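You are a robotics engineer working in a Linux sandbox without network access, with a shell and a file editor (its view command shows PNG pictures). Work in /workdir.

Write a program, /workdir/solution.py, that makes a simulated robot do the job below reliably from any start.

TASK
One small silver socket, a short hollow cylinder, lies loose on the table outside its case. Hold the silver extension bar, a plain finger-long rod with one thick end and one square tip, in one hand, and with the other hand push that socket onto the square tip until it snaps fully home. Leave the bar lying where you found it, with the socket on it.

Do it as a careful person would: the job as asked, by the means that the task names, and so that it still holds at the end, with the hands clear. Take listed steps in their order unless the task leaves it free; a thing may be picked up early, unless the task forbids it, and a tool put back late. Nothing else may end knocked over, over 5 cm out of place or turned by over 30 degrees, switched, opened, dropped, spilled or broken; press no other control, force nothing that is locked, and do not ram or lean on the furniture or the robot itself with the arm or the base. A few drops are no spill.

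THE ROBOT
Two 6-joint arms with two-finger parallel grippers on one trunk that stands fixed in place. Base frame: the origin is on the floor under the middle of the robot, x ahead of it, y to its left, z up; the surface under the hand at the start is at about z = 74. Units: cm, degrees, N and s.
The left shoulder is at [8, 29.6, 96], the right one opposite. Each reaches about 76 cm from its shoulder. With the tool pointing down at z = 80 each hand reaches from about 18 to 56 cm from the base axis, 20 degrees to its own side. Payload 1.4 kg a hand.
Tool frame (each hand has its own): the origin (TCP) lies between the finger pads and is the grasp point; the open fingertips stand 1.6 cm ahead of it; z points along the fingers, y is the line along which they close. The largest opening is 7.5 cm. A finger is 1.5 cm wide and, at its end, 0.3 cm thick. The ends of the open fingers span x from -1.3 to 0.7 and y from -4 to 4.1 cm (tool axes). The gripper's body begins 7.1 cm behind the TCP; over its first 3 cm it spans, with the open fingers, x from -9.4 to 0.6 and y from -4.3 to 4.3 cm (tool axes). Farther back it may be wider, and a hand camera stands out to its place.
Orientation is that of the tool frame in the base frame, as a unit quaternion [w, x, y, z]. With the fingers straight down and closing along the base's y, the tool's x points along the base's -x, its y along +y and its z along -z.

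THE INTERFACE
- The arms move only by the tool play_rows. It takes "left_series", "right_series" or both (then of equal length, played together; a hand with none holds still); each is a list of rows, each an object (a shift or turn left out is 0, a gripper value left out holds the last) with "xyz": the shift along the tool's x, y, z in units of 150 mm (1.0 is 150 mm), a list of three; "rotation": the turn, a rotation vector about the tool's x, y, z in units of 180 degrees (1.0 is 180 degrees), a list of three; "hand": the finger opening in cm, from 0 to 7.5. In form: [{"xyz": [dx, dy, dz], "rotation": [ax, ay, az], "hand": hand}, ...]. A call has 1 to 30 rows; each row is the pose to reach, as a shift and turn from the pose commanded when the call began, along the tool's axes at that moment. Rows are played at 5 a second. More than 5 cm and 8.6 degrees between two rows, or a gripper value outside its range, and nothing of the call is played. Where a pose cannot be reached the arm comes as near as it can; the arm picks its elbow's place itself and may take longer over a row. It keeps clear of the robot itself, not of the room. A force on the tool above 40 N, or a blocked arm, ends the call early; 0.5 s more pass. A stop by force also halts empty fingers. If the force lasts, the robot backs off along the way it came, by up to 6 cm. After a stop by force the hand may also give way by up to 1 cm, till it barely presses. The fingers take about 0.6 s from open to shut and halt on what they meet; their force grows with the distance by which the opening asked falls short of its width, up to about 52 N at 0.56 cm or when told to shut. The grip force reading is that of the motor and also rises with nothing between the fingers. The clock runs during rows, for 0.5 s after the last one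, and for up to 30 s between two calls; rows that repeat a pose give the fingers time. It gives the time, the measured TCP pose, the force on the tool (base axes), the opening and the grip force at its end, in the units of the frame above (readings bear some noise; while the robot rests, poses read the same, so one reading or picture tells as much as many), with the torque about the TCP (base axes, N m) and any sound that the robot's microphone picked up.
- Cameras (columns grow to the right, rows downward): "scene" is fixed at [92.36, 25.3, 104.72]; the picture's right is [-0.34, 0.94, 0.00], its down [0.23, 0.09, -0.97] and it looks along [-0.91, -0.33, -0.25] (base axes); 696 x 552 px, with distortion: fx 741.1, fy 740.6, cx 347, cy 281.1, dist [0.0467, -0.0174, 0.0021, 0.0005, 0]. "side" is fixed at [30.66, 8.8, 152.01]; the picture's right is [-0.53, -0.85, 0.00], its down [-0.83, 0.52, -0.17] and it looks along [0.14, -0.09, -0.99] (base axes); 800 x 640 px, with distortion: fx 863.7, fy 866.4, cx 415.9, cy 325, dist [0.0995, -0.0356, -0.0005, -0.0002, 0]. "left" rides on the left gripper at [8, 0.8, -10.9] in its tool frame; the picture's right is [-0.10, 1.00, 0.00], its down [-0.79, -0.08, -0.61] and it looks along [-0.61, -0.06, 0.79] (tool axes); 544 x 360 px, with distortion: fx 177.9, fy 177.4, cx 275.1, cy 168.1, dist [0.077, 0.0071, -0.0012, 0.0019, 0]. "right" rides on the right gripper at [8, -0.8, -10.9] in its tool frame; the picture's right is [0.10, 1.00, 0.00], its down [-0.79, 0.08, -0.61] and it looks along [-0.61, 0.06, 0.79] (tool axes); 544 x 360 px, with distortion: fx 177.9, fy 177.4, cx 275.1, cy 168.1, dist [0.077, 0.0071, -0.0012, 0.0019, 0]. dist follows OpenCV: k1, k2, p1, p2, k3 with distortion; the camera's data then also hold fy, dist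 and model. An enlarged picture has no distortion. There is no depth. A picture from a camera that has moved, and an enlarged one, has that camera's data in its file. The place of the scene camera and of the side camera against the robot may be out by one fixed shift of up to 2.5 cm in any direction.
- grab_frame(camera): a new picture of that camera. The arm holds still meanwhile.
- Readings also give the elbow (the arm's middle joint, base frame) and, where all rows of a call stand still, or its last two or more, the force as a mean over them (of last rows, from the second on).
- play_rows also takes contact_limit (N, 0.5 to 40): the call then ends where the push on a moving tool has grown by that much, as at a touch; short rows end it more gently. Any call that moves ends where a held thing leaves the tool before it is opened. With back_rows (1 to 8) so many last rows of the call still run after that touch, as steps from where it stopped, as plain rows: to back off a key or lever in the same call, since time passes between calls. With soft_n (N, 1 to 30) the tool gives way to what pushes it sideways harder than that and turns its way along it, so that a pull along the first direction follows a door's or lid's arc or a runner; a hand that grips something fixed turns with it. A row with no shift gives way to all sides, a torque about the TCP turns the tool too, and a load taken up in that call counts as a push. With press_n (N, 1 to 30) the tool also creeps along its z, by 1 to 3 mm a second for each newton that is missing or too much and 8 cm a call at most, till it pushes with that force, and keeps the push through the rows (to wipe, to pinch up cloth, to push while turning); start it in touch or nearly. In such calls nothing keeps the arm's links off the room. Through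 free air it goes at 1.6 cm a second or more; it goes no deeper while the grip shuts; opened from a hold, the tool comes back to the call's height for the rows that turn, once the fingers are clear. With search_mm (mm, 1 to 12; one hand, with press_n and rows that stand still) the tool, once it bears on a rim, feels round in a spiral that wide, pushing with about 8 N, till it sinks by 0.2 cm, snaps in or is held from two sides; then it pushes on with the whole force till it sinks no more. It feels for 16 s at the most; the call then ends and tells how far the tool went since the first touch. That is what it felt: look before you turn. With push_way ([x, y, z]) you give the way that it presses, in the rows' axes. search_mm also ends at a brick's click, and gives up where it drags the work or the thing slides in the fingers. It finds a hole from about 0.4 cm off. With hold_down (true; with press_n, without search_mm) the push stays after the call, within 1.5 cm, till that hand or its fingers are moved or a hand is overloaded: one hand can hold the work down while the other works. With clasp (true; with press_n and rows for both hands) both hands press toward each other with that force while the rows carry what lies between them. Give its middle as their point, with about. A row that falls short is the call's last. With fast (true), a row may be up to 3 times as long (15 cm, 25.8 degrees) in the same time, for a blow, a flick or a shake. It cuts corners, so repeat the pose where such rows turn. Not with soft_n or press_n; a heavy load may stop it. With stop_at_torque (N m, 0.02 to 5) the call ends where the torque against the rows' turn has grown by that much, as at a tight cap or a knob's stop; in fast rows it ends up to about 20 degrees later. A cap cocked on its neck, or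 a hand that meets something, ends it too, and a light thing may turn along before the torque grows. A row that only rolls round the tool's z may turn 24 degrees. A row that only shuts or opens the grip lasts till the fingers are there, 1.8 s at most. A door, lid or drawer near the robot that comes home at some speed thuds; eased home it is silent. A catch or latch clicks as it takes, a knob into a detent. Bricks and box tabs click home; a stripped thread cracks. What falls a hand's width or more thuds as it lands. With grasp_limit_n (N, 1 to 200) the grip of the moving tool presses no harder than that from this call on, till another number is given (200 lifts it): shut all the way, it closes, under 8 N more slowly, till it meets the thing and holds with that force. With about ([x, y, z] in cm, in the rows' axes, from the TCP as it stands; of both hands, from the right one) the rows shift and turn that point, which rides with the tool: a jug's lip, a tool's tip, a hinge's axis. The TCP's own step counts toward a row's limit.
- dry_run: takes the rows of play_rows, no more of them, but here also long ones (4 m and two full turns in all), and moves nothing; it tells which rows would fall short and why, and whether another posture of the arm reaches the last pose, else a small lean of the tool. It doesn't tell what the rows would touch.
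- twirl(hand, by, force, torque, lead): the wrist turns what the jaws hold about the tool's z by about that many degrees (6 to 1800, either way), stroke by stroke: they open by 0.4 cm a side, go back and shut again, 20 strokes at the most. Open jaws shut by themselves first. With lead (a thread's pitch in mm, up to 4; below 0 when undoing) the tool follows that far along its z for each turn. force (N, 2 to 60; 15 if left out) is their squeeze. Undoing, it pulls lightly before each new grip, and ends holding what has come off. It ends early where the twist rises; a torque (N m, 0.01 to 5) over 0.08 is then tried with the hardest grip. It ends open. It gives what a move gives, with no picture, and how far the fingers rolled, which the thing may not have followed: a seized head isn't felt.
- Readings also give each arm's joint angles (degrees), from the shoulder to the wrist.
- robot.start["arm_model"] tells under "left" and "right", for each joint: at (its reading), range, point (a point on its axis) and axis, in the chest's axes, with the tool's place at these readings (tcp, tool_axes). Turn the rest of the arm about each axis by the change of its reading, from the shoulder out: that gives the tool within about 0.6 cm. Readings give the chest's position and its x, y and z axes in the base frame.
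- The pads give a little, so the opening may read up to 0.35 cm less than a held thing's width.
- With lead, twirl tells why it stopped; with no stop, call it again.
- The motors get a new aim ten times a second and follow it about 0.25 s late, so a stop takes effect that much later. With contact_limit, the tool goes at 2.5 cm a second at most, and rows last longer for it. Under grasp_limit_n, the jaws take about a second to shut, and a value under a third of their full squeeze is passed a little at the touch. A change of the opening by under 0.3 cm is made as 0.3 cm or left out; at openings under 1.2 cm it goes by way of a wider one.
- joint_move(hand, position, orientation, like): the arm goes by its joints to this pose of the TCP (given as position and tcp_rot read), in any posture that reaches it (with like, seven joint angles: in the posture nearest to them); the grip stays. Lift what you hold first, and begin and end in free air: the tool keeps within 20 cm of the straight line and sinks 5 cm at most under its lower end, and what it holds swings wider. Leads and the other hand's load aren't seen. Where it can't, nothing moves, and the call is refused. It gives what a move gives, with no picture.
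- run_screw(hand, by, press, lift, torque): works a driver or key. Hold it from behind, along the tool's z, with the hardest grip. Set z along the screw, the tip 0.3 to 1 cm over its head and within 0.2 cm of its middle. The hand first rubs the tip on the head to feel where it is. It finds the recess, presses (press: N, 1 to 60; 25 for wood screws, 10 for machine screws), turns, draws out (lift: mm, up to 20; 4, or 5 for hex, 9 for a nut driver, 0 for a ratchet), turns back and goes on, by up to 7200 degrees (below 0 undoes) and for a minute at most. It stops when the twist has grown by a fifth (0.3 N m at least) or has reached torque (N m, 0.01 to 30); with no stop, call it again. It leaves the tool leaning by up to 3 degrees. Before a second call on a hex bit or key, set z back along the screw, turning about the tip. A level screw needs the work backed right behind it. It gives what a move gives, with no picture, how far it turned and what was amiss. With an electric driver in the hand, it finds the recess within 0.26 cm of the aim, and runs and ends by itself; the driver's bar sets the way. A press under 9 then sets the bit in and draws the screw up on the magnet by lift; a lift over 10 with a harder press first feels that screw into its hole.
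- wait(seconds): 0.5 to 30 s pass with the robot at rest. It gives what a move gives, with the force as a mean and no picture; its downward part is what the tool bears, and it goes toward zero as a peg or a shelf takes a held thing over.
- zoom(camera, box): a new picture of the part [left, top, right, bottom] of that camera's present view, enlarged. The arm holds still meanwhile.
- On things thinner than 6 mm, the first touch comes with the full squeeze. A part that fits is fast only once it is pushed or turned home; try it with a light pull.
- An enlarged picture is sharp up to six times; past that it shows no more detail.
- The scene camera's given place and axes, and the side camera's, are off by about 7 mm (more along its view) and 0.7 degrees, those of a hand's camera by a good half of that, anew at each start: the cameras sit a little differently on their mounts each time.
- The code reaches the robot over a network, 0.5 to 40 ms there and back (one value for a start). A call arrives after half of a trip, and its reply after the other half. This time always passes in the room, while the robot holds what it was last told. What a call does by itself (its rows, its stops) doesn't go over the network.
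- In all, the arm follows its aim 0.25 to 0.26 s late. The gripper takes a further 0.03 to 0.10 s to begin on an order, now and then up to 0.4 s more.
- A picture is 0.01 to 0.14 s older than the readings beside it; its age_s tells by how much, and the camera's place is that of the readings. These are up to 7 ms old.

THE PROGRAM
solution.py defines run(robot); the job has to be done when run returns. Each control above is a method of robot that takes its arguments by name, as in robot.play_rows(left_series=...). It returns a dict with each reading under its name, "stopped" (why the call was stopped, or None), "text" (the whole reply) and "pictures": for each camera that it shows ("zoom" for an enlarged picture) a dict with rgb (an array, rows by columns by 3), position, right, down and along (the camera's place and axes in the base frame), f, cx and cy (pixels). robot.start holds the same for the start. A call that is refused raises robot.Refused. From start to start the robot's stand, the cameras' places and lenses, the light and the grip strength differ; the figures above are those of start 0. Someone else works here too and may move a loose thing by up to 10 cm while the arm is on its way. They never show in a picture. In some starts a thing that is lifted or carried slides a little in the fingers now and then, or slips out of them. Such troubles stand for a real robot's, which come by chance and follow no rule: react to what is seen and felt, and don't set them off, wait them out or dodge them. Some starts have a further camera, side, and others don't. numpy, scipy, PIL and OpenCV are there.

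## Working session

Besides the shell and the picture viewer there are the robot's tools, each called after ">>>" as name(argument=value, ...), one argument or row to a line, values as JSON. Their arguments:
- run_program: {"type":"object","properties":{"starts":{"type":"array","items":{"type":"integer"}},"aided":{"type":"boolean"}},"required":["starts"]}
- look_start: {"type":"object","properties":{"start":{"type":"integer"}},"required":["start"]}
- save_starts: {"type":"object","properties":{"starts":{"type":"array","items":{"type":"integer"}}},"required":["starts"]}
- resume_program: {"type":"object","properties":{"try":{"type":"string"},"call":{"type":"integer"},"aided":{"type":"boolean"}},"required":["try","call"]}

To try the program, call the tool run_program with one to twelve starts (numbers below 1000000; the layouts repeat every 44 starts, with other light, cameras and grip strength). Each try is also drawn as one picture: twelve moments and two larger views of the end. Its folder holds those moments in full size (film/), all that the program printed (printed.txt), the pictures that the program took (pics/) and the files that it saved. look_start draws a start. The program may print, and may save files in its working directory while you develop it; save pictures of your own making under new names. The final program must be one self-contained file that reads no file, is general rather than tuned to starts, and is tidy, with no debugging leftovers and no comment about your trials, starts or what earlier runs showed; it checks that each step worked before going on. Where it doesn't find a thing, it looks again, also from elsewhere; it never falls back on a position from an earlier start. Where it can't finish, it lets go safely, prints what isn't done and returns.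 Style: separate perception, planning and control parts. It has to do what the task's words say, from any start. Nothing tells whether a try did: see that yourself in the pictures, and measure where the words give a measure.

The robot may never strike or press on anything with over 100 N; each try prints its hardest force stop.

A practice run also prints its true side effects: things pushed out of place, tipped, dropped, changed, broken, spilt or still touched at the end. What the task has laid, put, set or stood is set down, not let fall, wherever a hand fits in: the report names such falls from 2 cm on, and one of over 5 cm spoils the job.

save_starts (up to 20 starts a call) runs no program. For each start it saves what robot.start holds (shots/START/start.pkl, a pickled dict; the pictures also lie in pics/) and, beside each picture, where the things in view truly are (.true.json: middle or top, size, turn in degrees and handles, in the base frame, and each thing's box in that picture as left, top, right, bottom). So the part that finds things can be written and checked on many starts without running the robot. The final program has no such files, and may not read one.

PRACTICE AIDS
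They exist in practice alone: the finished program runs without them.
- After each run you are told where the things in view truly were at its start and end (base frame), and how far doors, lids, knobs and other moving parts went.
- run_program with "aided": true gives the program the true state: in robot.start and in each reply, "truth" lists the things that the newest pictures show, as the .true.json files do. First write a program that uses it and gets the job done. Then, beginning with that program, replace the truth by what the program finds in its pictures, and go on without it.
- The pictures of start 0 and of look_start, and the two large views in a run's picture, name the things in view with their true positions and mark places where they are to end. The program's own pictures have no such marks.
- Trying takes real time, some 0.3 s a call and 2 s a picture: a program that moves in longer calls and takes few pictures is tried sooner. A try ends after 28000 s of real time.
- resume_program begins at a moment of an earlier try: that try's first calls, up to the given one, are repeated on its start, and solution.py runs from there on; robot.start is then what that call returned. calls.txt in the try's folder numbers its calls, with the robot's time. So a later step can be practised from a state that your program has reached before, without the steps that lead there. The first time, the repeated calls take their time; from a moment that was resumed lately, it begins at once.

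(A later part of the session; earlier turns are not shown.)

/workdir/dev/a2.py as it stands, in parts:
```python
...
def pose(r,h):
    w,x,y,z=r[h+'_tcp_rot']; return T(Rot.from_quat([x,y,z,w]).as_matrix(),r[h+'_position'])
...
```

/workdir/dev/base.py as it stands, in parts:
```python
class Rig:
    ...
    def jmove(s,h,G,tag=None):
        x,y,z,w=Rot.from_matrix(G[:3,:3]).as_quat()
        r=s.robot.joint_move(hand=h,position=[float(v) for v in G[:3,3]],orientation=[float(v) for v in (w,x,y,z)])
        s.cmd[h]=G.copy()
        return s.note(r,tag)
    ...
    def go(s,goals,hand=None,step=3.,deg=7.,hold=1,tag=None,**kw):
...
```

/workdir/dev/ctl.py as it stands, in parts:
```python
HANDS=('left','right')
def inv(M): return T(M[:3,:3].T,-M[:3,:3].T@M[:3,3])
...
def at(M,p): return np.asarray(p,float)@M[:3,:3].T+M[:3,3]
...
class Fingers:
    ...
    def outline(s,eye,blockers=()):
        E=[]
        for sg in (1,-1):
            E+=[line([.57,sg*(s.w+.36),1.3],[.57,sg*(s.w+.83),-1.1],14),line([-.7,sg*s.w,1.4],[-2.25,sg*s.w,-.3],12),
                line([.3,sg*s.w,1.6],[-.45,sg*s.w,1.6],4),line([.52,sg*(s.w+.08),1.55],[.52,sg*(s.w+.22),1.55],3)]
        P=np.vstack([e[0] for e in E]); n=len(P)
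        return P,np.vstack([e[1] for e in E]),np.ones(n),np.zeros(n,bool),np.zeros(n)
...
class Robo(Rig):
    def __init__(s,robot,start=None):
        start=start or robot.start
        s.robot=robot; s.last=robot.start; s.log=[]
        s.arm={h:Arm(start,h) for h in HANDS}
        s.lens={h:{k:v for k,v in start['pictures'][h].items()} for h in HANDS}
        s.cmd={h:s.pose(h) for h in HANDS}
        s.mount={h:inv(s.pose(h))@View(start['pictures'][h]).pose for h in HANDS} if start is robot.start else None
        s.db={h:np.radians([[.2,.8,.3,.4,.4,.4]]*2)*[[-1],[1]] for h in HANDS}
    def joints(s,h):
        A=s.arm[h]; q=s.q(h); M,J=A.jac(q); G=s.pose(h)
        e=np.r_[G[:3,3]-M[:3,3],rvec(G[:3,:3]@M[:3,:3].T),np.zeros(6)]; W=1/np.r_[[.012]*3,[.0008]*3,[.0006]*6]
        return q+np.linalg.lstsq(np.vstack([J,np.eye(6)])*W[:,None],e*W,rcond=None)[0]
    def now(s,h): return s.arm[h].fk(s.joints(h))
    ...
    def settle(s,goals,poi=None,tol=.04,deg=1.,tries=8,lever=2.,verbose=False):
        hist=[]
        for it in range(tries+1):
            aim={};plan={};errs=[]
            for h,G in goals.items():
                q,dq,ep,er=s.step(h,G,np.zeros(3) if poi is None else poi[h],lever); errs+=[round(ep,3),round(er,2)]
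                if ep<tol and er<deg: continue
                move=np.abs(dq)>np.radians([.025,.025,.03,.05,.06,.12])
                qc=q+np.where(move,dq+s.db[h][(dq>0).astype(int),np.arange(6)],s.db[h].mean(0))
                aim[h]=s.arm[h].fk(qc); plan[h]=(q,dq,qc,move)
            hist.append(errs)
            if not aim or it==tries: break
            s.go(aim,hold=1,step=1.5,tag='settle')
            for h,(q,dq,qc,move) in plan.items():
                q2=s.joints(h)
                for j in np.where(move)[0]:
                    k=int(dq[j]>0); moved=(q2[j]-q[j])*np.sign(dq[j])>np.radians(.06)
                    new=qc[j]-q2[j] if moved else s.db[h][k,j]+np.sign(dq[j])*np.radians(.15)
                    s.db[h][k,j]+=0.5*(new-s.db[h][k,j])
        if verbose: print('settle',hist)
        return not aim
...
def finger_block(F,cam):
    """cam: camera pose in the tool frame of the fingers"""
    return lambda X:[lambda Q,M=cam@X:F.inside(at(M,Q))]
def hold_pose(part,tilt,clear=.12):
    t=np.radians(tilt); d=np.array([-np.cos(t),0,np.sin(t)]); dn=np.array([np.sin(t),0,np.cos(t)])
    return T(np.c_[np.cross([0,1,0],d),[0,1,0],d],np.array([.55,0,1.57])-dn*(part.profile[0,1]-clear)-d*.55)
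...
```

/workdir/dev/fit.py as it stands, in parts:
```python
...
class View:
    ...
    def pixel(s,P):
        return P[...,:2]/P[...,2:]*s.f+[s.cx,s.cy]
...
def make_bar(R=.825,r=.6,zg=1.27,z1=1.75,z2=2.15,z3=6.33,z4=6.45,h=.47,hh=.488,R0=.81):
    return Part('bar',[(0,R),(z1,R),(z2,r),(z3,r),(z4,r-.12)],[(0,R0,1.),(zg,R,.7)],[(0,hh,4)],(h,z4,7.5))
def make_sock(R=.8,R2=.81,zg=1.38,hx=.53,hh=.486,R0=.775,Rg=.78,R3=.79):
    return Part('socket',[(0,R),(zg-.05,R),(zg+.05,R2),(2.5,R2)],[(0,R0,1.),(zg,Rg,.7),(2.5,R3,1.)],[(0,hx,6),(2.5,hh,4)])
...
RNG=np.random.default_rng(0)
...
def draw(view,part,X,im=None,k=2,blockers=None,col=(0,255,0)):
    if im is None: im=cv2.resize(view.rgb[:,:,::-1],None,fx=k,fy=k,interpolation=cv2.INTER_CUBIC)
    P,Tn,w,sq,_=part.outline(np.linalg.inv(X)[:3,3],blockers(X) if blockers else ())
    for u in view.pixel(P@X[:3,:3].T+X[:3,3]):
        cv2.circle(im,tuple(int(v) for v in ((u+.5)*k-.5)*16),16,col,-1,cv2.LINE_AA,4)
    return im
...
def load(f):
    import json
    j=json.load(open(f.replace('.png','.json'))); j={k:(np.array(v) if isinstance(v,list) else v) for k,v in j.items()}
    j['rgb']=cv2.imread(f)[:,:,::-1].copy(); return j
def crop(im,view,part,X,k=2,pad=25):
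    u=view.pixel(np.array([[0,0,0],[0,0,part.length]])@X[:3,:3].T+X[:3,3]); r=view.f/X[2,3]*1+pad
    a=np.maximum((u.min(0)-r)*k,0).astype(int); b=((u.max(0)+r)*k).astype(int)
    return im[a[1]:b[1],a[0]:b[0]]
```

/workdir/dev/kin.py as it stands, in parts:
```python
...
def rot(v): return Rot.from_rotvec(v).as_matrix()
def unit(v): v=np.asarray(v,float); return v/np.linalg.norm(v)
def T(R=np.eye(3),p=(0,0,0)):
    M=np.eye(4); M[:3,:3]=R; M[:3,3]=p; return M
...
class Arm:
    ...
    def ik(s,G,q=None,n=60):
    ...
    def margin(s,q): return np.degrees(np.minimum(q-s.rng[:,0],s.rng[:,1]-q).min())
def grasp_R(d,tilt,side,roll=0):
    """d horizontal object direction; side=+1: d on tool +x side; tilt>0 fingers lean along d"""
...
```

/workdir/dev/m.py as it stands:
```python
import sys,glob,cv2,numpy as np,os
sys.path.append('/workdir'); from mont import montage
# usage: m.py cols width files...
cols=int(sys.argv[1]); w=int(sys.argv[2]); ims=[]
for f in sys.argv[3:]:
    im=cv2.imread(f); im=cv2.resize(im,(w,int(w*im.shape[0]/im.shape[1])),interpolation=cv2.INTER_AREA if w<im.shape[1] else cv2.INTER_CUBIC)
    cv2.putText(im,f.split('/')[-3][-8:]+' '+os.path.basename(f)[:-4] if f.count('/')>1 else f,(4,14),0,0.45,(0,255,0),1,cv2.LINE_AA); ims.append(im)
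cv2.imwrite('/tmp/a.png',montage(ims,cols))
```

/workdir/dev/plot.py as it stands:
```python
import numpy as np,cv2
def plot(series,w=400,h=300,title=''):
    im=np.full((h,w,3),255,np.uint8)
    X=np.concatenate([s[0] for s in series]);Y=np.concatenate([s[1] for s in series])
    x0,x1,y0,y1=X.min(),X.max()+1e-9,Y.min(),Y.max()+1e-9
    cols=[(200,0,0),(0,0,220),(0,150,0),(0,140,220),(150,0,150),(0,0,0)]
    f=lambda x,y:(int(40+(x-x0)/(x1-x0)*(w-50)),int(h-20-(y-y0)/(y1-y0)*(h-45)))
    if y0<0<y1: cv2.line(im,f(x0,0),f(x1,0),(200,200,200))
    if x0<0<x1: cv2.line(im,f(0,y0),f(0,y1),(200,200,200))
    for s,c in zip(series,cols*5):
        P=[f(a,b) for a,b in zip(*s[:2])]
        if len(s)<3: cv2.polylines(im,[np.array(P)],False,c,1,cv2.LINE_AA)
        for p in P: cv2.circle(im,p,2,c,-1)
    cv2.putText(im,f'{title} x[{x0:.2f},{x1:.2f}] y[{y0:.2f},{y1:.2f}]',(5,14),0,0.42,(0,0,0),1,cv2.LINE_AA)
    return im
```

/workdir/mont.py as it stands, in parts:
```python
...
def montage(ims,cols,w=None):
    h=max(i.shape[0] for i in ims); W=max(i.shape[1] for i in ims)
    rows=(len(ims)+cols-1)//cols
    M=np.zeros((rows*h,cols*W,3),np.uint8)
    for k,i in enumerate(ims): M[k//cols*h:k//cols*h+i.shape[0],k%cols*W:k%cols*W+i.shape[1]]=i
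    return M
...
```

```bash
cd /workdir; sed 's/np.float64//g' runs/007_start0/printed.txt | cut -c1-260 | head -16; d=runs/007_start0; ls $d/pics/*.png | tail -4; python3 dev/m.py 3 600 $d/o01* $d/o02* $d/o05* $d/o06* $d/o11* $d/o12* $(ls $d/pics/*.png | tail -4 | head -3)
```

```text
left calib [-0.25  0.03  0.41] 0.5
settle [[(0.599), (1.05)], [(0.312), (0.26)], [(0.029), (0.56)]]
bar 3.5 0.6 [48.12  4.64 74.74] [-0.028 -0.999 -0.044] 73.7
settle [[(0.668), (0.49)], [(0.264), (0.59)], [(0.16), (0.13)], [(0.174), (0.08)], [(0.079), (0.21)]]
bar 1.2 0.58 [48.14  4.71 74.77] [-0.03  -0.999 -0.045] 72.2
settle [[(0.881), (1.26)], [(0.173), (0.25)], [(0.23), (0.23)], [(0.088), (0.17)], [(0.149), (0.23)], [(0.165), (0.52)], [(0.068), (0.21)], [(0.106), (0.21)], [(0.057), (0.16)]]
bar 0.3 0.58 [48.16  4.7  74.75] [-0.029 -0.999 -0.042] 72.1
settle [[(0.117), (0.2)], [(0.075), (0.22)], [(0.03), (0.16)]]
bar 0 0.57 [48.13  4.68 74.72] [-0.029 -0.999 -0.044] 72.6
before [[-0.954, 0.301, 0.001], [-0.301, -0.954, 0.001], [0.001, 0.001, 1.0], [0.057, -0.022, 0.018]]
width 1.6 52.1
after 0.55 [[-0.96, 0.28, -0.004], [-0.28, -0.96, 0.002], [-0.003, 0.004, 1.0], [0.232, -0.064, 0.327]]
right calib [0.17 0.25 0.52] 0.57
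settle [[(0.663), (0.82)], [(0.242), (0.32)], [(0.319), (0.82)], [(0.1), (0.36)]]
socket 3.5 0.55 [43.44 -3.93 75.35] [ 1.    -0.009  0.022] 32.2
settle [[(0.778), (0.71)], [(0.202), (0.52)], [(0.155), (0.76)], [(0.129), (0.68)]]
runs/007_start0/pics/092_zoom.png
runs/007_start0/pics/093_zoom.png
runs/007_start0/pics/094_scene.png
runs/007_start0/pics/095_zoom.png
```

View /tmp/a.png

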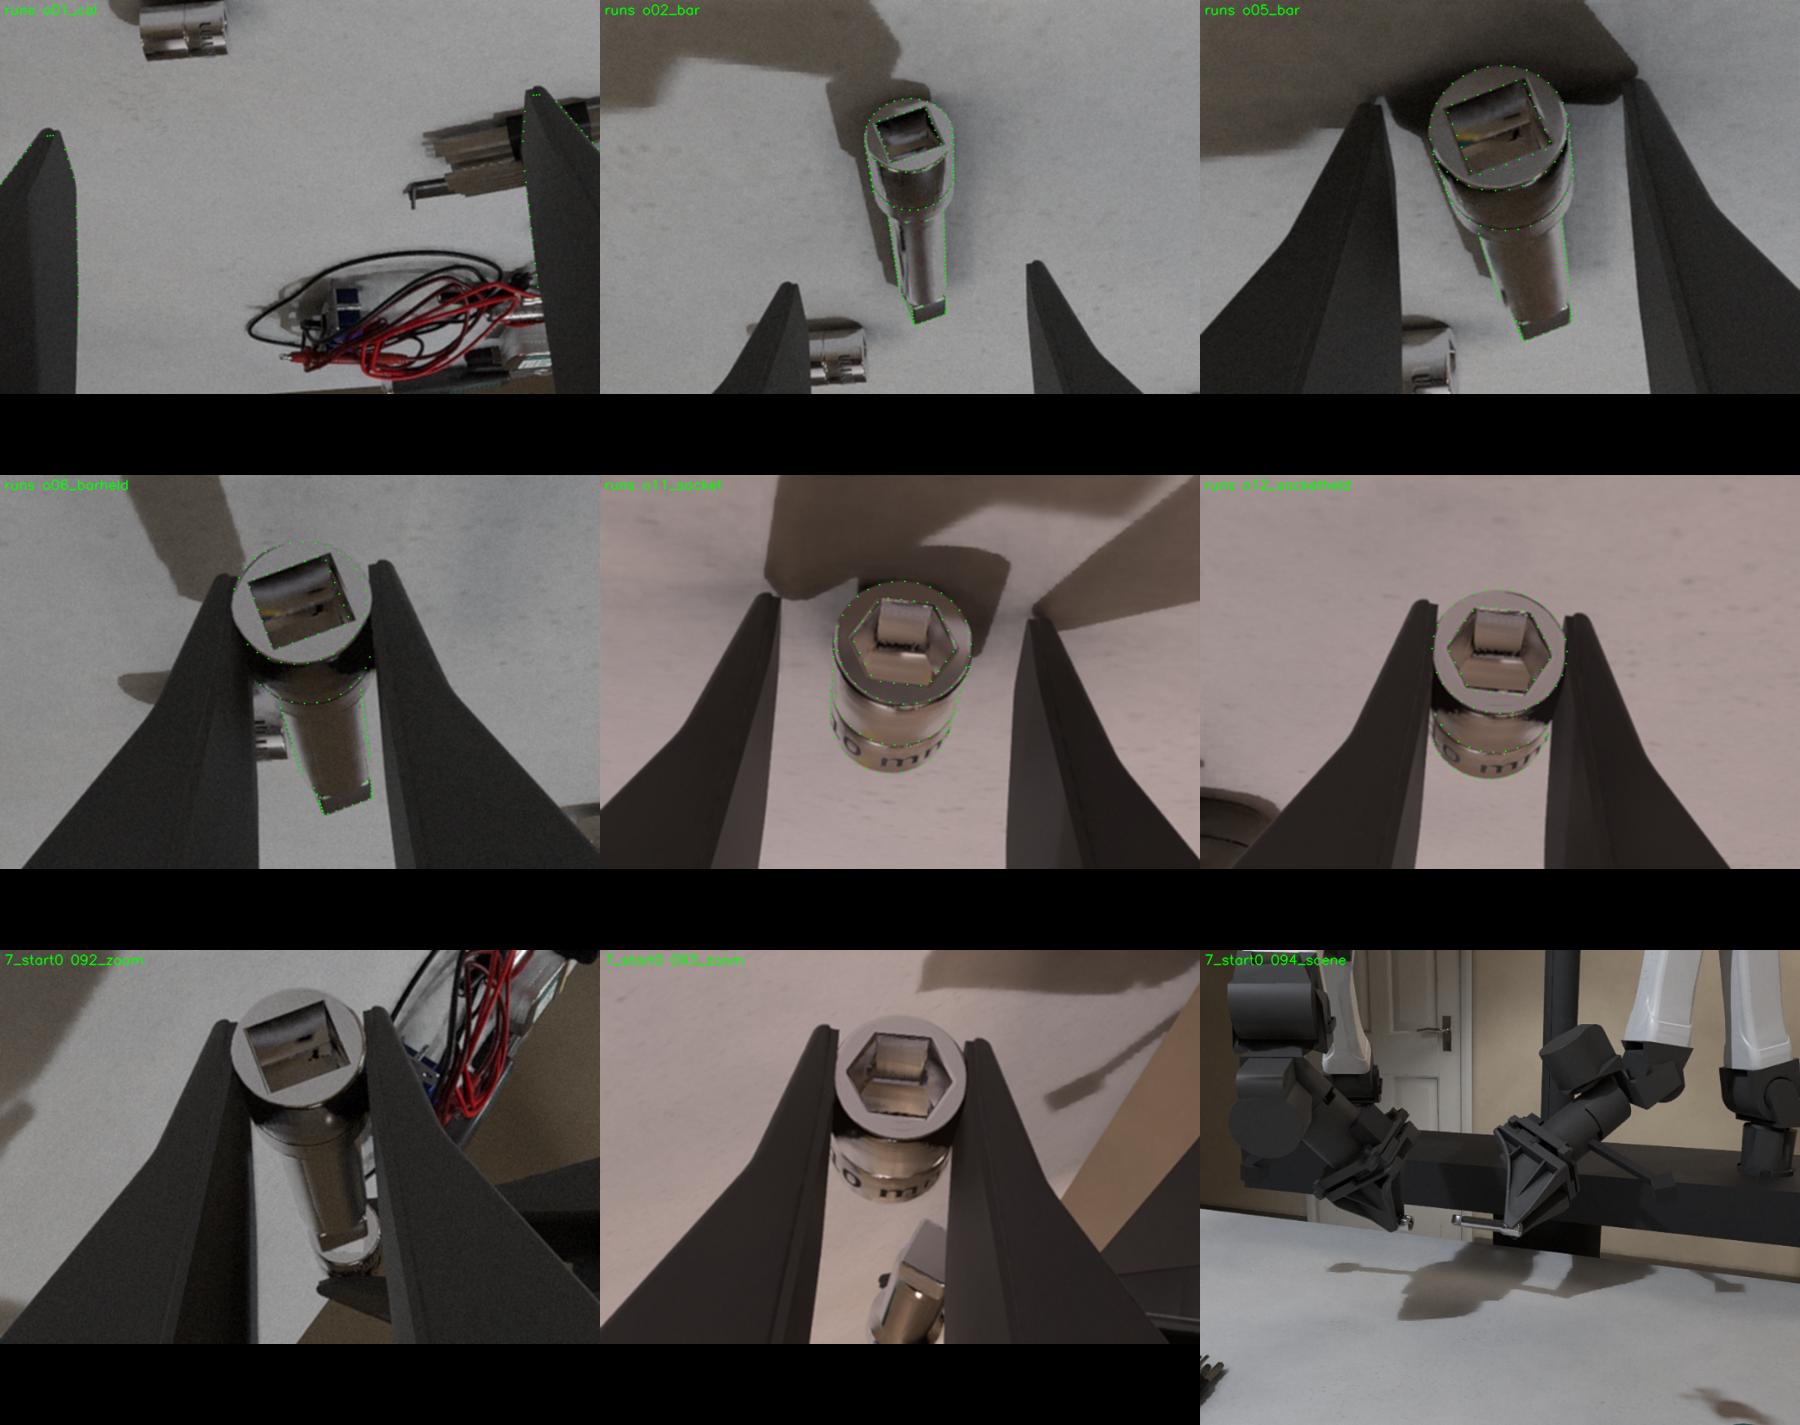

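```bash
cd /workdir/dev && cat > a6.py <<'E'
for f in 'kin base fit ctl'.split(): exec(open(f+'.py').read())
from plot import *; import sys; sys.path.append('..'); from mont import montage
np.set_printoptions(precision=2,suppress=True,linewidth=200)
st=pickle.load(open('../shots/0/start.pkl','rb'))
class F: start=st
R=Robo(F); log=pickle.load(open('../runs/007_start0/state.pkl','rb'))['log']
S=[]
for a,b in zip(log[:-1],log[1:]):
    if b['tag']!='settle': continue
    for h in HANDS:
        R.last=a['r']; q0=R.joints(h); R.last=b['r']; q1=R.joints(h)
        qc=R.arm[h].ik(b['cmd'][h],q1)[0]
        if np.allclose(a['cmd'][h],b['cmd'][h]): continue
        S.append(np.degrees([qc-q0,q1-q0,qc-q1]))
S=np.array(S)
for s in S[-16:]: print('lead0',s[0],'moved',s[1])
cv2.imwrite('/tmp/a.png',montage([plot([(S[:,0,j],S[:,1,j],0)],450,330,title=f'j{j+1} moved vs lead') for j in range(6)],3))
E
python3 a6.py
```

```text
lead0 [ 0.11 -0.06  0.51 -0.48 -0.6   0.03] moved [ 0.2  -0.01  0.49 -0.59 -0.17  0.01]
lead0 [ 0.43 -0.02 -0.13 -1.79  0.72 -0.51] moved [ 0.34 -0.04  0.   -0.4   0.48 -0.03]
lead0 [ 0.12  1.6  -1.47  0.52 -1.01  0.55] moved [-0.01  0.98 -0.73  0.17 -0.52  0.17]
lead0 [-0.3  -0.04 -0.53 -1.51 -0.36 -0.55] moved [-0.09  0.07 -0.14 -0.81 -0.27 -0.29]
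lead0 [ 0.21 -0.09 -0.92  0.44 -0.04  0.07] moved [ 0.18 -0.08 -0.17  0.14  0.14  0.09]
lead0 [-0.27 -0.03  0.35  0.49  0.43  0.49] moved [ 0.   -0.06  0.06  1.51  0.68  0.51]
lead0 [-0.27 -0.08 -0.26 -0.34 -0.63  0.07] moved [-0.16 -0.02  0.04 -0.36 -0.01  0.17]
lead0 [-0.35 -0.02  0.35 -2.1  -0.72 -0.7 ] moved [-0.11 -0.02  0.28 -0.5  -0.59 -0.21]
lead0 [ 0.17 -0.08 -0.26  0.45 -0.7   0.07] moved [ 0.11  0.02  0.01 -0.02 -0.08  0.03]
lead0 [-0.27 -0.02 -0.69 -1.9  -0.04 -0.56] moved [-0.01  0.02 -0.18 -0.58  0.09 -0.2 ]
lead0 [-0.06 -0.09 -0.74  0.56 -0.09 -0.27] moved [-0.21  0.02  0.    0.11  0.08 -0.28]
lead0 [-0.33 -0.02 -0.54 -1.39 -0.26 -0.12] moved [-0.18 -0.    0.   -0.02 -0.3  -0.04]
lead0 [ 0.29 -0.07 -0.86  0.53 -0.73  0.44] moved [ 0.15 -0.04 -0.61  0.61 -0.07  0.09]
lead0 [ 0.33 -0.02 -0.62 -1.43  0.2  -0.12] moved [ 0.27 -0.02 -0.24  0.1   0.1   0.09]
lead0 [ 0.18 -0.07  0.79 -0.65 -0.68  0.12] moved [ 0.05  0.03  0.52 -0.48 -0.04  0.01]
lead0 [-0.37 -0.03  0.35 -1.53  0.02 -0.12] moved [-0.27  0.04  0.45 -0.88 -0.06 -0.05]
```

View /tmp/a.png

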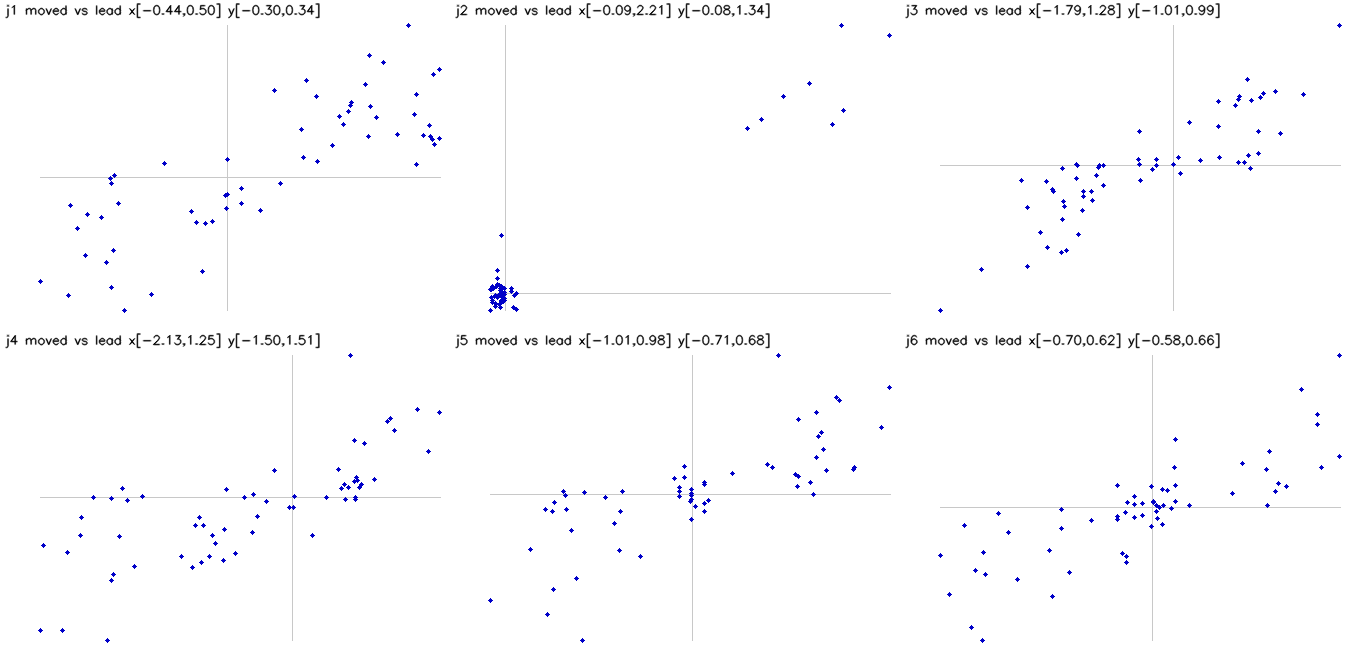

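```bash
cd /workdir/dev && cat > fit2.py <<'E'
def project(view,X,P,Tn):
    """X (M,4,4) -> camera points, pixels, unit normals"""
    Rt=X[:,:3,:3].transpose(0,2,1); P=P@Rt+X[:,None,:3,3]; Tn=Tn@Rt
    t=Tn[...,:2]-P[...,:2]/P[...,2:]*Tn[...,2:]; t/=np.linalg.norm(t,axis=-1,keepdims=True)+1e-9
    return P,view.pixel(P),np.stack([-t[...,1],t[...,0]],-1)
def strength(view,sig,uv,n):
    c=n[...,0]**2-n[...,1]**2; s=2*n[...,0]*n[...,1]
    m=uv.reshape(-1,uv.shape[-2],2).astype(np.float32)
    F=cv2.remap(view.edges(sig),m,None,cv2.INTER_LINEAR).reshape(uv.shape[:-1]+(4,))
    return 0.6*(F[...,0]*c+F[...,1]*s)+0.4*(F[...,2]*(c*c-s*s)+F[...,3]*2*c*s)
def nudge(X,pivot,D):
    R=Rot.from_rotvec(D[:,3:]).as_matrix()@X[...,:3,:3]
    Y=np.tile(np.eye(4),(len(D),1,1)); Y[:,:3,:3]=R; Y[:,:3,3]=X[...,:3,:3]@pivot+X[...,:3,3]+D[:,:3]-R@pivot
    return Y
def offset(X,X0,pivot):
    return np.c_[X[:,:3,:3]@pivot+X[:,:3,3]-at(X0,pivot),Rot.from_matrix(X[:,:3,:3]@X0[:3,:3].T).as_rotvec()]
def spread(X,side,along,tilt,roll,depth=0):
    a=X[:3,2]; A=np.outer(a,a); v=unit(X[:3,3]); C=np.zeros((6,6))
    C[:3,:3]=side**2*(np.eye(3)-A)+along**2*A+depth**2*np.outer(v,v); C[3:,3:]=np.radians(tilt)**2*(np.eye(3)-A)+np.radians(roll)**2*A
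    return C
def climb(view,edges,X,X0,prior,pivot,widths):
    P0,T0,w=edges; o=np.linspace(-2,2,9)
    for wd in widths:
        P,uv,n=project(view,X,P0,T0)
        r=strength(view,0 if wd<2.5 else 1.5 if wd<5 else 4,uv[:,None]+(wd*o)[:,None,None]*n[:,None],n[:,None])
        r=np.maximum(r,0)**3*np.exp(-o*o/2)[:,None]; a=r.sum(1)+1e-9; t=wd*(r*o[:,None]).sum(1)/a
        g=np.concatenate([n,-(n*P[...,:2]).sum(-1,keepdims=True)/P[...,2:]],-1)*view.f/P[...,2:]
        J=np.concatenate([g,np.cross(P-(X[:,:3,:3]@pivot+X[:,:3,3])[:,None],g)],-1)
        Jw=(J*(w*a/(a+.15))[...,None]).transpose(0,2,1)/(2.0*wd)**2
        H=Jw@J
        D=np.linalg.solve(H+prior,1.5*Jw@t[...,None]-prior@offset(X,X0,pivot)[...,None])[...,0]
        X=nudge(X,pivot,D)
    return X,H
def rate(view,edges,X,sig=0):
    _,uv,n=project(view,X,edges[0],edges[1]); return strength(view,sig,uv,n)@edges[2]/edges[2].sum()
def search(view,part,X0,C,pivot=0.,blockers=None,rolls=(0,),chains=24):
    pivot=np.array([0,0,pivot]); prior=np.linalg.inv(C+1e-10*np.eye(6))
    def edges(X): return part.outline(inv(X)[:3,3],blockers(X) if blockers else ())[:3]
    def merit(E,X,sig):
        d=offset(X,X0,pivot); return rate(view,E,X,sig)-0.004*((d@prior)*d).sum(1)
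    found=[]
    for roll in rolls:
        X1=X0@T(rot([0,0,roll])); E=edges(X1)
        if len(E[0])<8: continue
        z=at(X1,pivot); ray=unit(z); ex=unit(np.cross([0,1,0],ray)); B=np.c_[ex,np.cross(ray,ex)]
        st=4*z[2]/view.f; rad=2.5*np.sqrt(np.diag(B.T@C[:3,:3]@B)); n=(rad/st).astype(int)+1
        G=np.mgrid[-n[0]:n[0]+1,-n[1]:n[1]+1].reshape(2,-1).T*st@B.T
        X=nudge(X1,pivot,np.c_[G,0*G]); sc=merit(E,X,4); X=X[np.argsort(-sc)[:12]]
        D=RNG.multivariate_normal(np.zeros(6),C,600); D[:,:3]=np.outer(D[:,:3]@ray,ray)+RNG.normal(0,min(st*.5,rad.min()/2.5),(600,2))@B.T
        D[:,3:]-=np.outer(D[:,3:]@X1[:3,2],X1[:3,2])*(len(rolls)>1); D[:12]=0
        X=nudge(X[np.arange(600)%len(X)],pivot,D); X=X[np.argsort(-merit(E,X,4))[:chains]]
        X,_=climb(view,E,X,X0,prior,pivot,(6,6,4,4,3,3,2,2))
        sc=merit(E,X,1.5); found+=[(sc[i],X[i]) for i in np.argsort(-sc)[:2]]
    best=(X0,0.,np.zeros((6,6)),-1)
    for _,X in sorted(found,key=lambda f:-f[0])[:3]:
        E=edges(X)
        if len(E[0])<8: continue
        D=RNG.multivariate_normal(np.zeros(6),np.linalg.inv(climb(view,E,X[None],X0,prior,pivot,(2,))[1][0]/40+prior),chains); D[0]=0
        X,H=climb(view,E,nudge(X,pivot,D),X0,prior,pivot,(2.4,2.4,2,2,1.5,1.5,1.2,1.2,1.2))
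        sc=merit(E,X,0); i=sc.argmax()
        if sc[i]>best[3]: best=(X[i],float(rate(view,E,X[i:i+1])[0]),H[i],sc[i])
    return best[:3]
E
cat > a7.py <<'E'
for f in 'kin base fit ctl fit2'.split(): exec(open(f+'.py').read())
import time,glob,sys; sys.path.append('..'); from mont import montage
np.set_printoptions(precision=3,suppress=True,linewidth=200)
S=pickle.load(open('../runs/007_start0/state.pkl','rb')); bar=make_bar(); sock=make_sock()
Z=sorted(glob.glob('../runs/007_start0/pics/*zoom.png'))
def rel(part,X):
    D=inv(hold_pose(part,32))@X; return np.r_[D[:3,3],np.degrees(D[:2,2]),np.degrees(np.arctan2(D[1,0],D[0,0]))%(90 if part is bar else 60)]
out=[]
for i,h,part,X0,w in ((4,'left',bar,S['Xb'],3),(5,'left',bar,S['Xb'],1.6),(12,'left',bar,S['Xb'],1.6),(11,'right',sock,S['Xs'],1.54),(13,'right',sock,S['Xs'],1.54)):
    v=View(load(Z[i]),S['mount'][h]); b=finger_block(Fingers(w),v.pose)
    for k in range(3):
        t=time.time(); Xc=inv(v.pose)@X0
        X,sc,H=search(v,part,Xc,spread(Xc,.2,.3,2,10),0,b)
        print(i,part.name,round(sc,3),rel(part,v.pose@X),round(time.time()-t,2),np.sqrt(np.diag(np.linalg.inv(H)))*[1,1,1,57,57,57])
    out.append(crop(draw(v,part,X,blockers=b),v,part,X))
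cv2.imwrite('/tmp/a.png',montage(out,5))
E
python3 a7.py
```

```text
4 bar 0.547 [ 0.101 -0.034  0.095 -0.114  0.236 74.04 ] 0.06 [0.006 0.009 0.073 0.219 0.496 1.182]
4 bar 0.548 [ 0.1   -0.034  0.093 -0.106  0.244 74.157] 0.06 [0.006 0.009 0.073 0.219 0.496 1.182]
4 bar 0.549 [ 0.098 -0.035  0.091 -0.099  0.259 74.29 ] 0.06 [0.006 0.009 0.073 0.219 0.494 1.179]
5 bar 0.542 [ 0.135 -0.023  0.122 -0.016 -0.071 72.987] 0.06 [0.007 0.009 0.086 0.211 0.456 1.092]
5 bar 0.544 [ 0.231 -0.058  0.337 -0.243  0.162 73.895] 0.05 [0.008 0.01  0.098 0.223 0.477 1.123]
5 bar 0.547 [ 0.24  -0.063  0.353 -0.284  0.115 73.492] 0.05 [0.008 0.01  0.099 0.223 0.476 1.119]
12 bar 0.556 [ 0.173 -0.035  0.196 -0.024  0.206 72.792] 0.06 [0.007 0.01  0.084 0.219 0.473 1.142]
12 bar 0.557 [ 0.176 -0.038  0.203 -0.036  0.225 72.665] 0.05 [0.007 0.01  0.084 0.22  0.474 1.143]
12 bar 0.56 [ 0.17  -0.027  0.187 -0.018  0.152 73.085] 0.05 [0.007 0.01  0.085 0.219 0.479 1.158]
11 socket 0.654 [ 0.016 -0.017  0.057  0.541  1.036  0.151] 0.04 [0.006 0.007 0.077 0.412 0.797 1.918]
11 socket 0.655 [ 0.016 -0.017  0.057  0.542  1.037  0.161] 0.04 [0.006 0.007 0.077 0.412 0.797 1.918]
11 socket 0.655 [ 0.016 -0.017  0.057  0.543  1.035  0.147] 0.04 [0.006 0.007 0.077 0.412 0.797 1.919]
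13 socket 0.674 [ 0.013 -0.019  0.052  0.533  0.862  0.991] 0.04 [0.006 0.007 0.076 0.418 0.786 1.894]
13 socket 0.673 [ 0.014 -0.019  0.054  0.549  0.899  0.999] 0.04 [0.006 0.007 0.076 0.417 0.786 1.895]
13 socket 0.673 [ 0.013 -0.019  0.052  0.535  0.864  0.989] 0.04 [0.006 0.007 0.076 0.418 0.786 1.894]
```

View /tmp/a.png

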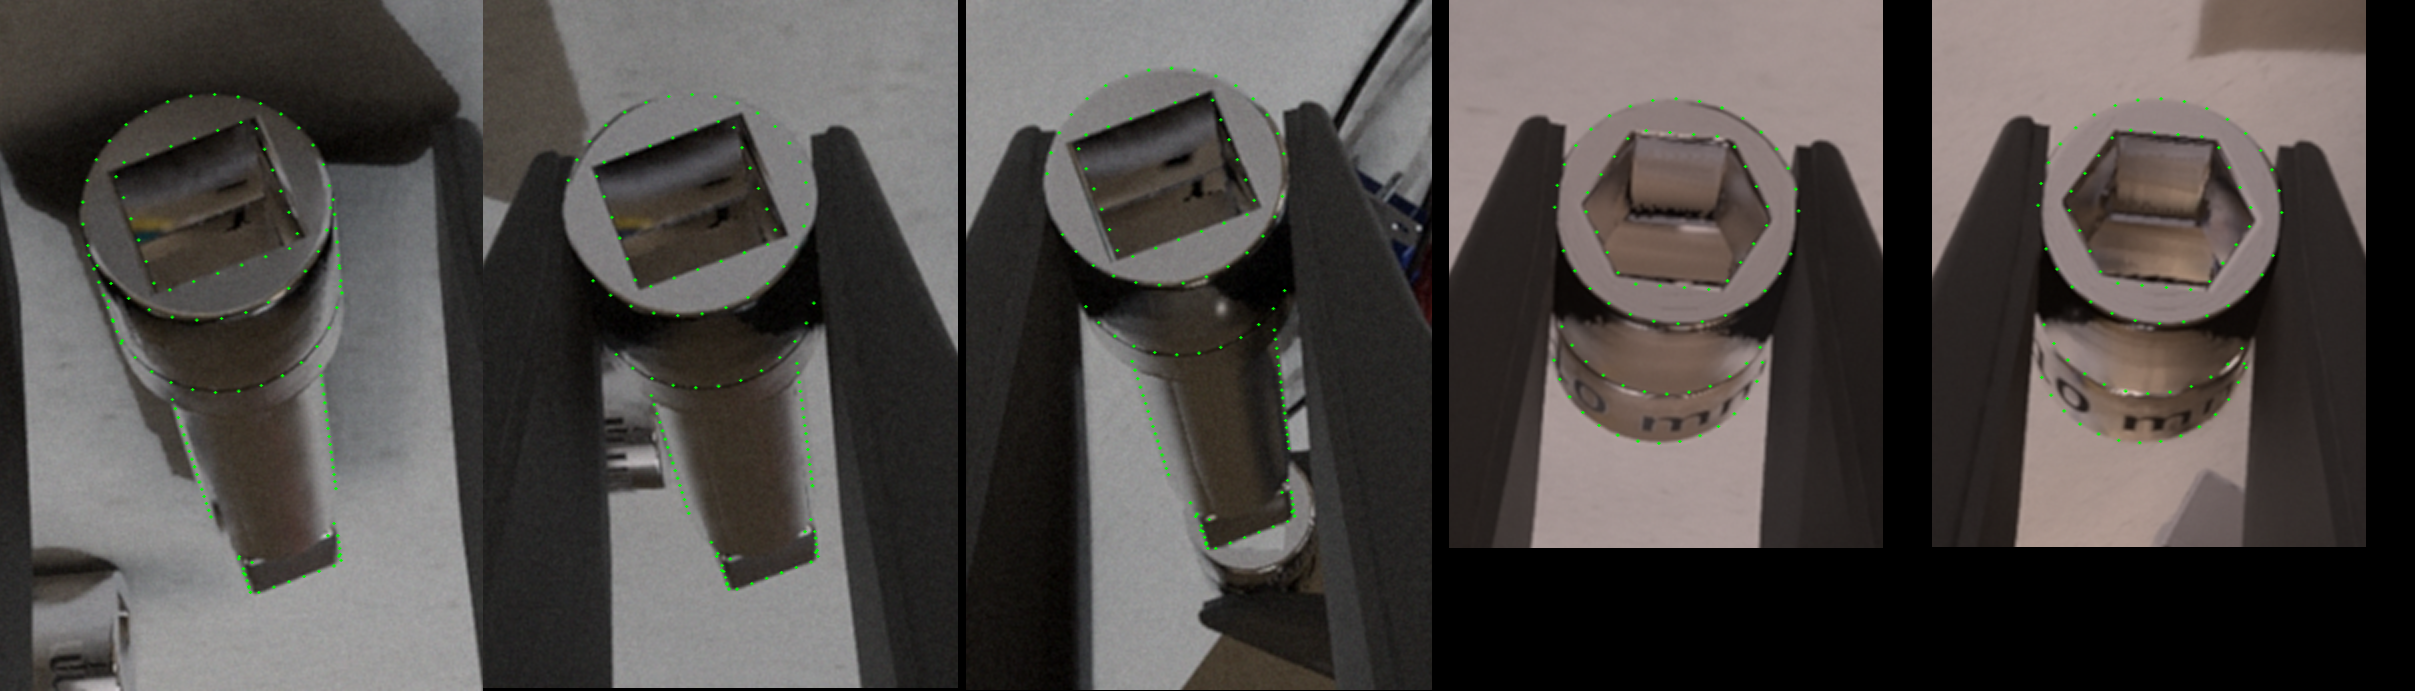

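```bash
cd /workdir/dev && tail -6 ../runs/007_start0/calls.txt && cat > res.py <<'E'
def restore(robot,run,seed):
    st=pickle.load(open(f'/workdir/shots/{seed}/start.pkl','rb')); S=pickle.load(open(f'/workdir/runs/{run}/state.pkl','rb'))
    R=Robo(robot,st); R.mount=S['mount']; R.cmd=S['cmd']; R.db=S['db']
    if 'left_position' not in R.last: R.last=S['log'][-1]['r']
    return R,S,st
def proj(c,p):
    v=np.array(p)-c['position']; z=v@c['along']
    return c['cx']+c['f']*(v@c['right'])/z, c['cy']+c['f']*(v@c['down'])/z
def zoom_at(robot,cam,c,p,mag):
    u,v=proj(c,p); H,W=c['rgb'].shape[:2]; w,h=W/mag/2,H/mag/2
    u=np.clip(u,w,W-w); v=np.clip(v,h,H-h)
    return robot.zoom(camera=cam,box=[float(u-w),float(v-h),float(u+w),float(v+h)])
E
sed -i "s/        s.cmd={h:s.pose(h) for h in HANDS}\n        s.mount/XX/" ctl.py && python3 - <<'E'
s=open('ctl.py').read()
s=s.replace("        s.cmd={h:s.pose(h) for h in HANDS}\n","        s.cmd={h:s.pose(h) for h in HANDS} if start is robot.start else None\n")
s=s.replace("errs+=[round(ep,3),round(er,2)]","errs+=[round(float(ep),2),round(float(er),1)]")
open('ctl.py','w').write(s)
E
cat > e4.py <<'E'
def run(robot):
    R,S,st=restore(robot,'007_start0',0); sc=st['pictures']['scene']; bar=make_bar(); sock=make_sock()
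    home={'left':T(grasp_R((0,-1,0),32,-1,0),[35,25,98]),'right':T(grasp_R((0,1,0),32,-1,0),[35,-25,98])}
    R.go(home); out=[]
    for h,X,part,P in (('left',S['Xb'],bar,[58,13,96]),('right',S['Xs'],sock,[52,3,95])):
        P=np.array(P,float); v=unit(sc['position']-P)
        for el,az in ((88,180),(90,135),(55,180),(25,170),(10,140),(115,170),(135,200),(150,120),(60,230)):
            el,az=np.radians([el,az]); H=hold_pose(part,32)
            e=H[:3,:3]@np.array([np.sin(el)*np.cos(az),np.sin(el)*np.sin(az),np.cos(el)])
            if abs((H[:3,:3]@[-1,0,0])[2]-0.85)>.1: e=H[:3,:3]@np.array([-np.sin(el)*np.cos(az),np.sin(el)*np.sin(az),np.cos(el)])
            R0=Rot.align_vectors([v],[e])[0].as_matrix(); c=at(X,[0,0,part.length/2]); best=None
            for a in np.arange(0,6.28,.26):
                Rm=rot(v*a)@R0; G=T(Rm,P-Rm@c); q,err=R.arm[h].ik(G)
                if err<.1 and (best is None or R.arm[h].margin(q)>best[0]): best=(R.arm[h].margin(q),G)
            if best is None or best[0]<3: print('no',h,np.degrees([el,az])); continue
            try: R.jmove(h,best[1])
            except robot.Refused as ex: print('refused',str(ex)[:80]); continue
            robot.wait(seconds=1); W=R.now(h)@X
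            pic=zoom_at(robot,'scene',sc,at(W,[0,0,part.length/2])-[0,0,.8],3.2 if part is bar else 6)['pictures']['zoom']; out.append((part.name,pic,W))
        R.jmove(h,home[h])
    pickle.dump(out,open('views.pkl','wb'))
E
cat kin.py base.py fit.py ctl.py fit2.py res.py e4.py > ../solution.py
```

```text
77 76.8 s play_rows
78 77.7 s play_rows
79 77.7 s zoom
80 77.8 s zoom
81 77.8 s grab_frame
82 77.8 s zoom
```

>>> resume_program(
  try="007_start0",
  call=78,
)

```text
start 0: the program ran to its end; ended at 121 s after 38 calls; force stops 0; side effects: extension bar was pushed out of place; extension bar is still touched; socket is still touched; picture: runs/008_start0/film.png
truly, at the start (base frame, cm): extension bar middle [48.0, 1.2, 74.7], turned 0.0 degrees; 10 mm socket middle [44.7, -5.0, 74.8], turned -90.0 degrees; 2.1 mm hex key middle [54.8, -19.6, 74.4], turned -170.0 degrees; multimeter dial middle [58.6, 31.0, 77.9], turned to -60.0 degrees (shut -60.0, open 60.0); 2.2 mm hex key middle [56.6, -17.0, 75.7], turned -74.0 degrees; 3 mm hex key middle [56.7, -15.9, 75.7], turned -74.0 degrees; 2.5 mm hex key middle [56.7, -16.5, 75.7], turned -74.0 degrees; 2 mm hex key middle [56.7, -17.2, 75.7], turned -74.0 degrees; 1.5 mm hex key middle [56.8, -17.6, 75.7], turned -74.0 degrees; 1.3 mm hex key middle [56.8, -17.9, 75.7], turned -74.0 degrees; 4 mm hex key middle [55.8, -19.0, 74.2], turned 8.0 degrees; hex key holder middle [58.0, -15.3, 74.9], turned -74.0 degrees; 4.5 mm hex key middle [57.7, -16.6, 75.2], turned -74.0 degrees; 5 mm hex key middle [57.8, -15.9, 75.2], turned -74.0 degrees; 3.5 mm hex key middle [57.8, -17.8, 75.2], turned -74.0 degrees; 6 mm hex key middle [57.8, -15.0, 75.2], turned -74.0 degrees
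truly, at the end (base frame, cm): extension bar middle [34.8, 21.9, 96.7], turned 2.0 degrees; 10 mm socket middle [34.6, -23.6, 96.6], turned 1.0 degrees; wall switch toggle middle [47.3, -36.4, 75.6], turned to -26.0 degrees (shut -26.0, open 26.0); red test probe middle [49.1, -38.8, 77.3], turned 155.0 degrees; wall switch middle [48.7, -37.1, 75.6], turned -98.0 degrees; red test lead middle [52.0, -38.7, 76.5]; 2.1 mm hex key middle [54.8, -19.6, 74.4], turned -170.0 degrees; black test lead middle [51.4, -38.3, 74.7]; multimeter dial middle [58.6, 31.0, 77.9], turned to -60.0 degrees (shut -60.0, open 60.0); spare lead with a bare end middle [55.6, -36.9, 76.7]; 1.3 mm hex key middle [56.8, -17.9, 75.7], turned -74.0 degrees; 4 mm hex key middle [55.8, -19.0, 74.2], turned 8.0 degrees; 1.5 mm hex key middle [56.8, -17.6, 75.7], turned -74.0 degrees; 2 mm hex key middle [56.7, -17.2, 75.7], turned -74.0 degrees; 2.2 mm hex key middle [56.6, -17.0, 75.7], turned -74.0 degrees; 2.5 mm hex key middle [56.7, -16.5, 75.7], turned -74.0 degrees
truly, parts that move: multimeter dial turns from -60 (shut) to 60 (open) degrees: -60 at the start, -60 to -60 on the way, -60 at the end; wall switch toggle turns from -26 (shut) to 26 (open) degrees: -26 at the start, -26 to -26 on the way, -26 at the end; socket case lid turns from 0 (shut) to 165 (open) degrees: -0 at the start, -0 to -0 on the way, -0 at the end
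refused it found no way there; nothing moved
no left [ 55. 180.]
no left [135. 200.]
no left [150. 120.]
refused it found no way there; nothing moved
no right [135. 200.]
no right [150. 120.]
```

```bash
cd /workdir; python3 dev/m.py 4 480 runs/008_start0/pics/*zoom.png; ls runs/008_start0/pics/*zoom.png | wc -l
```

```text
11
```

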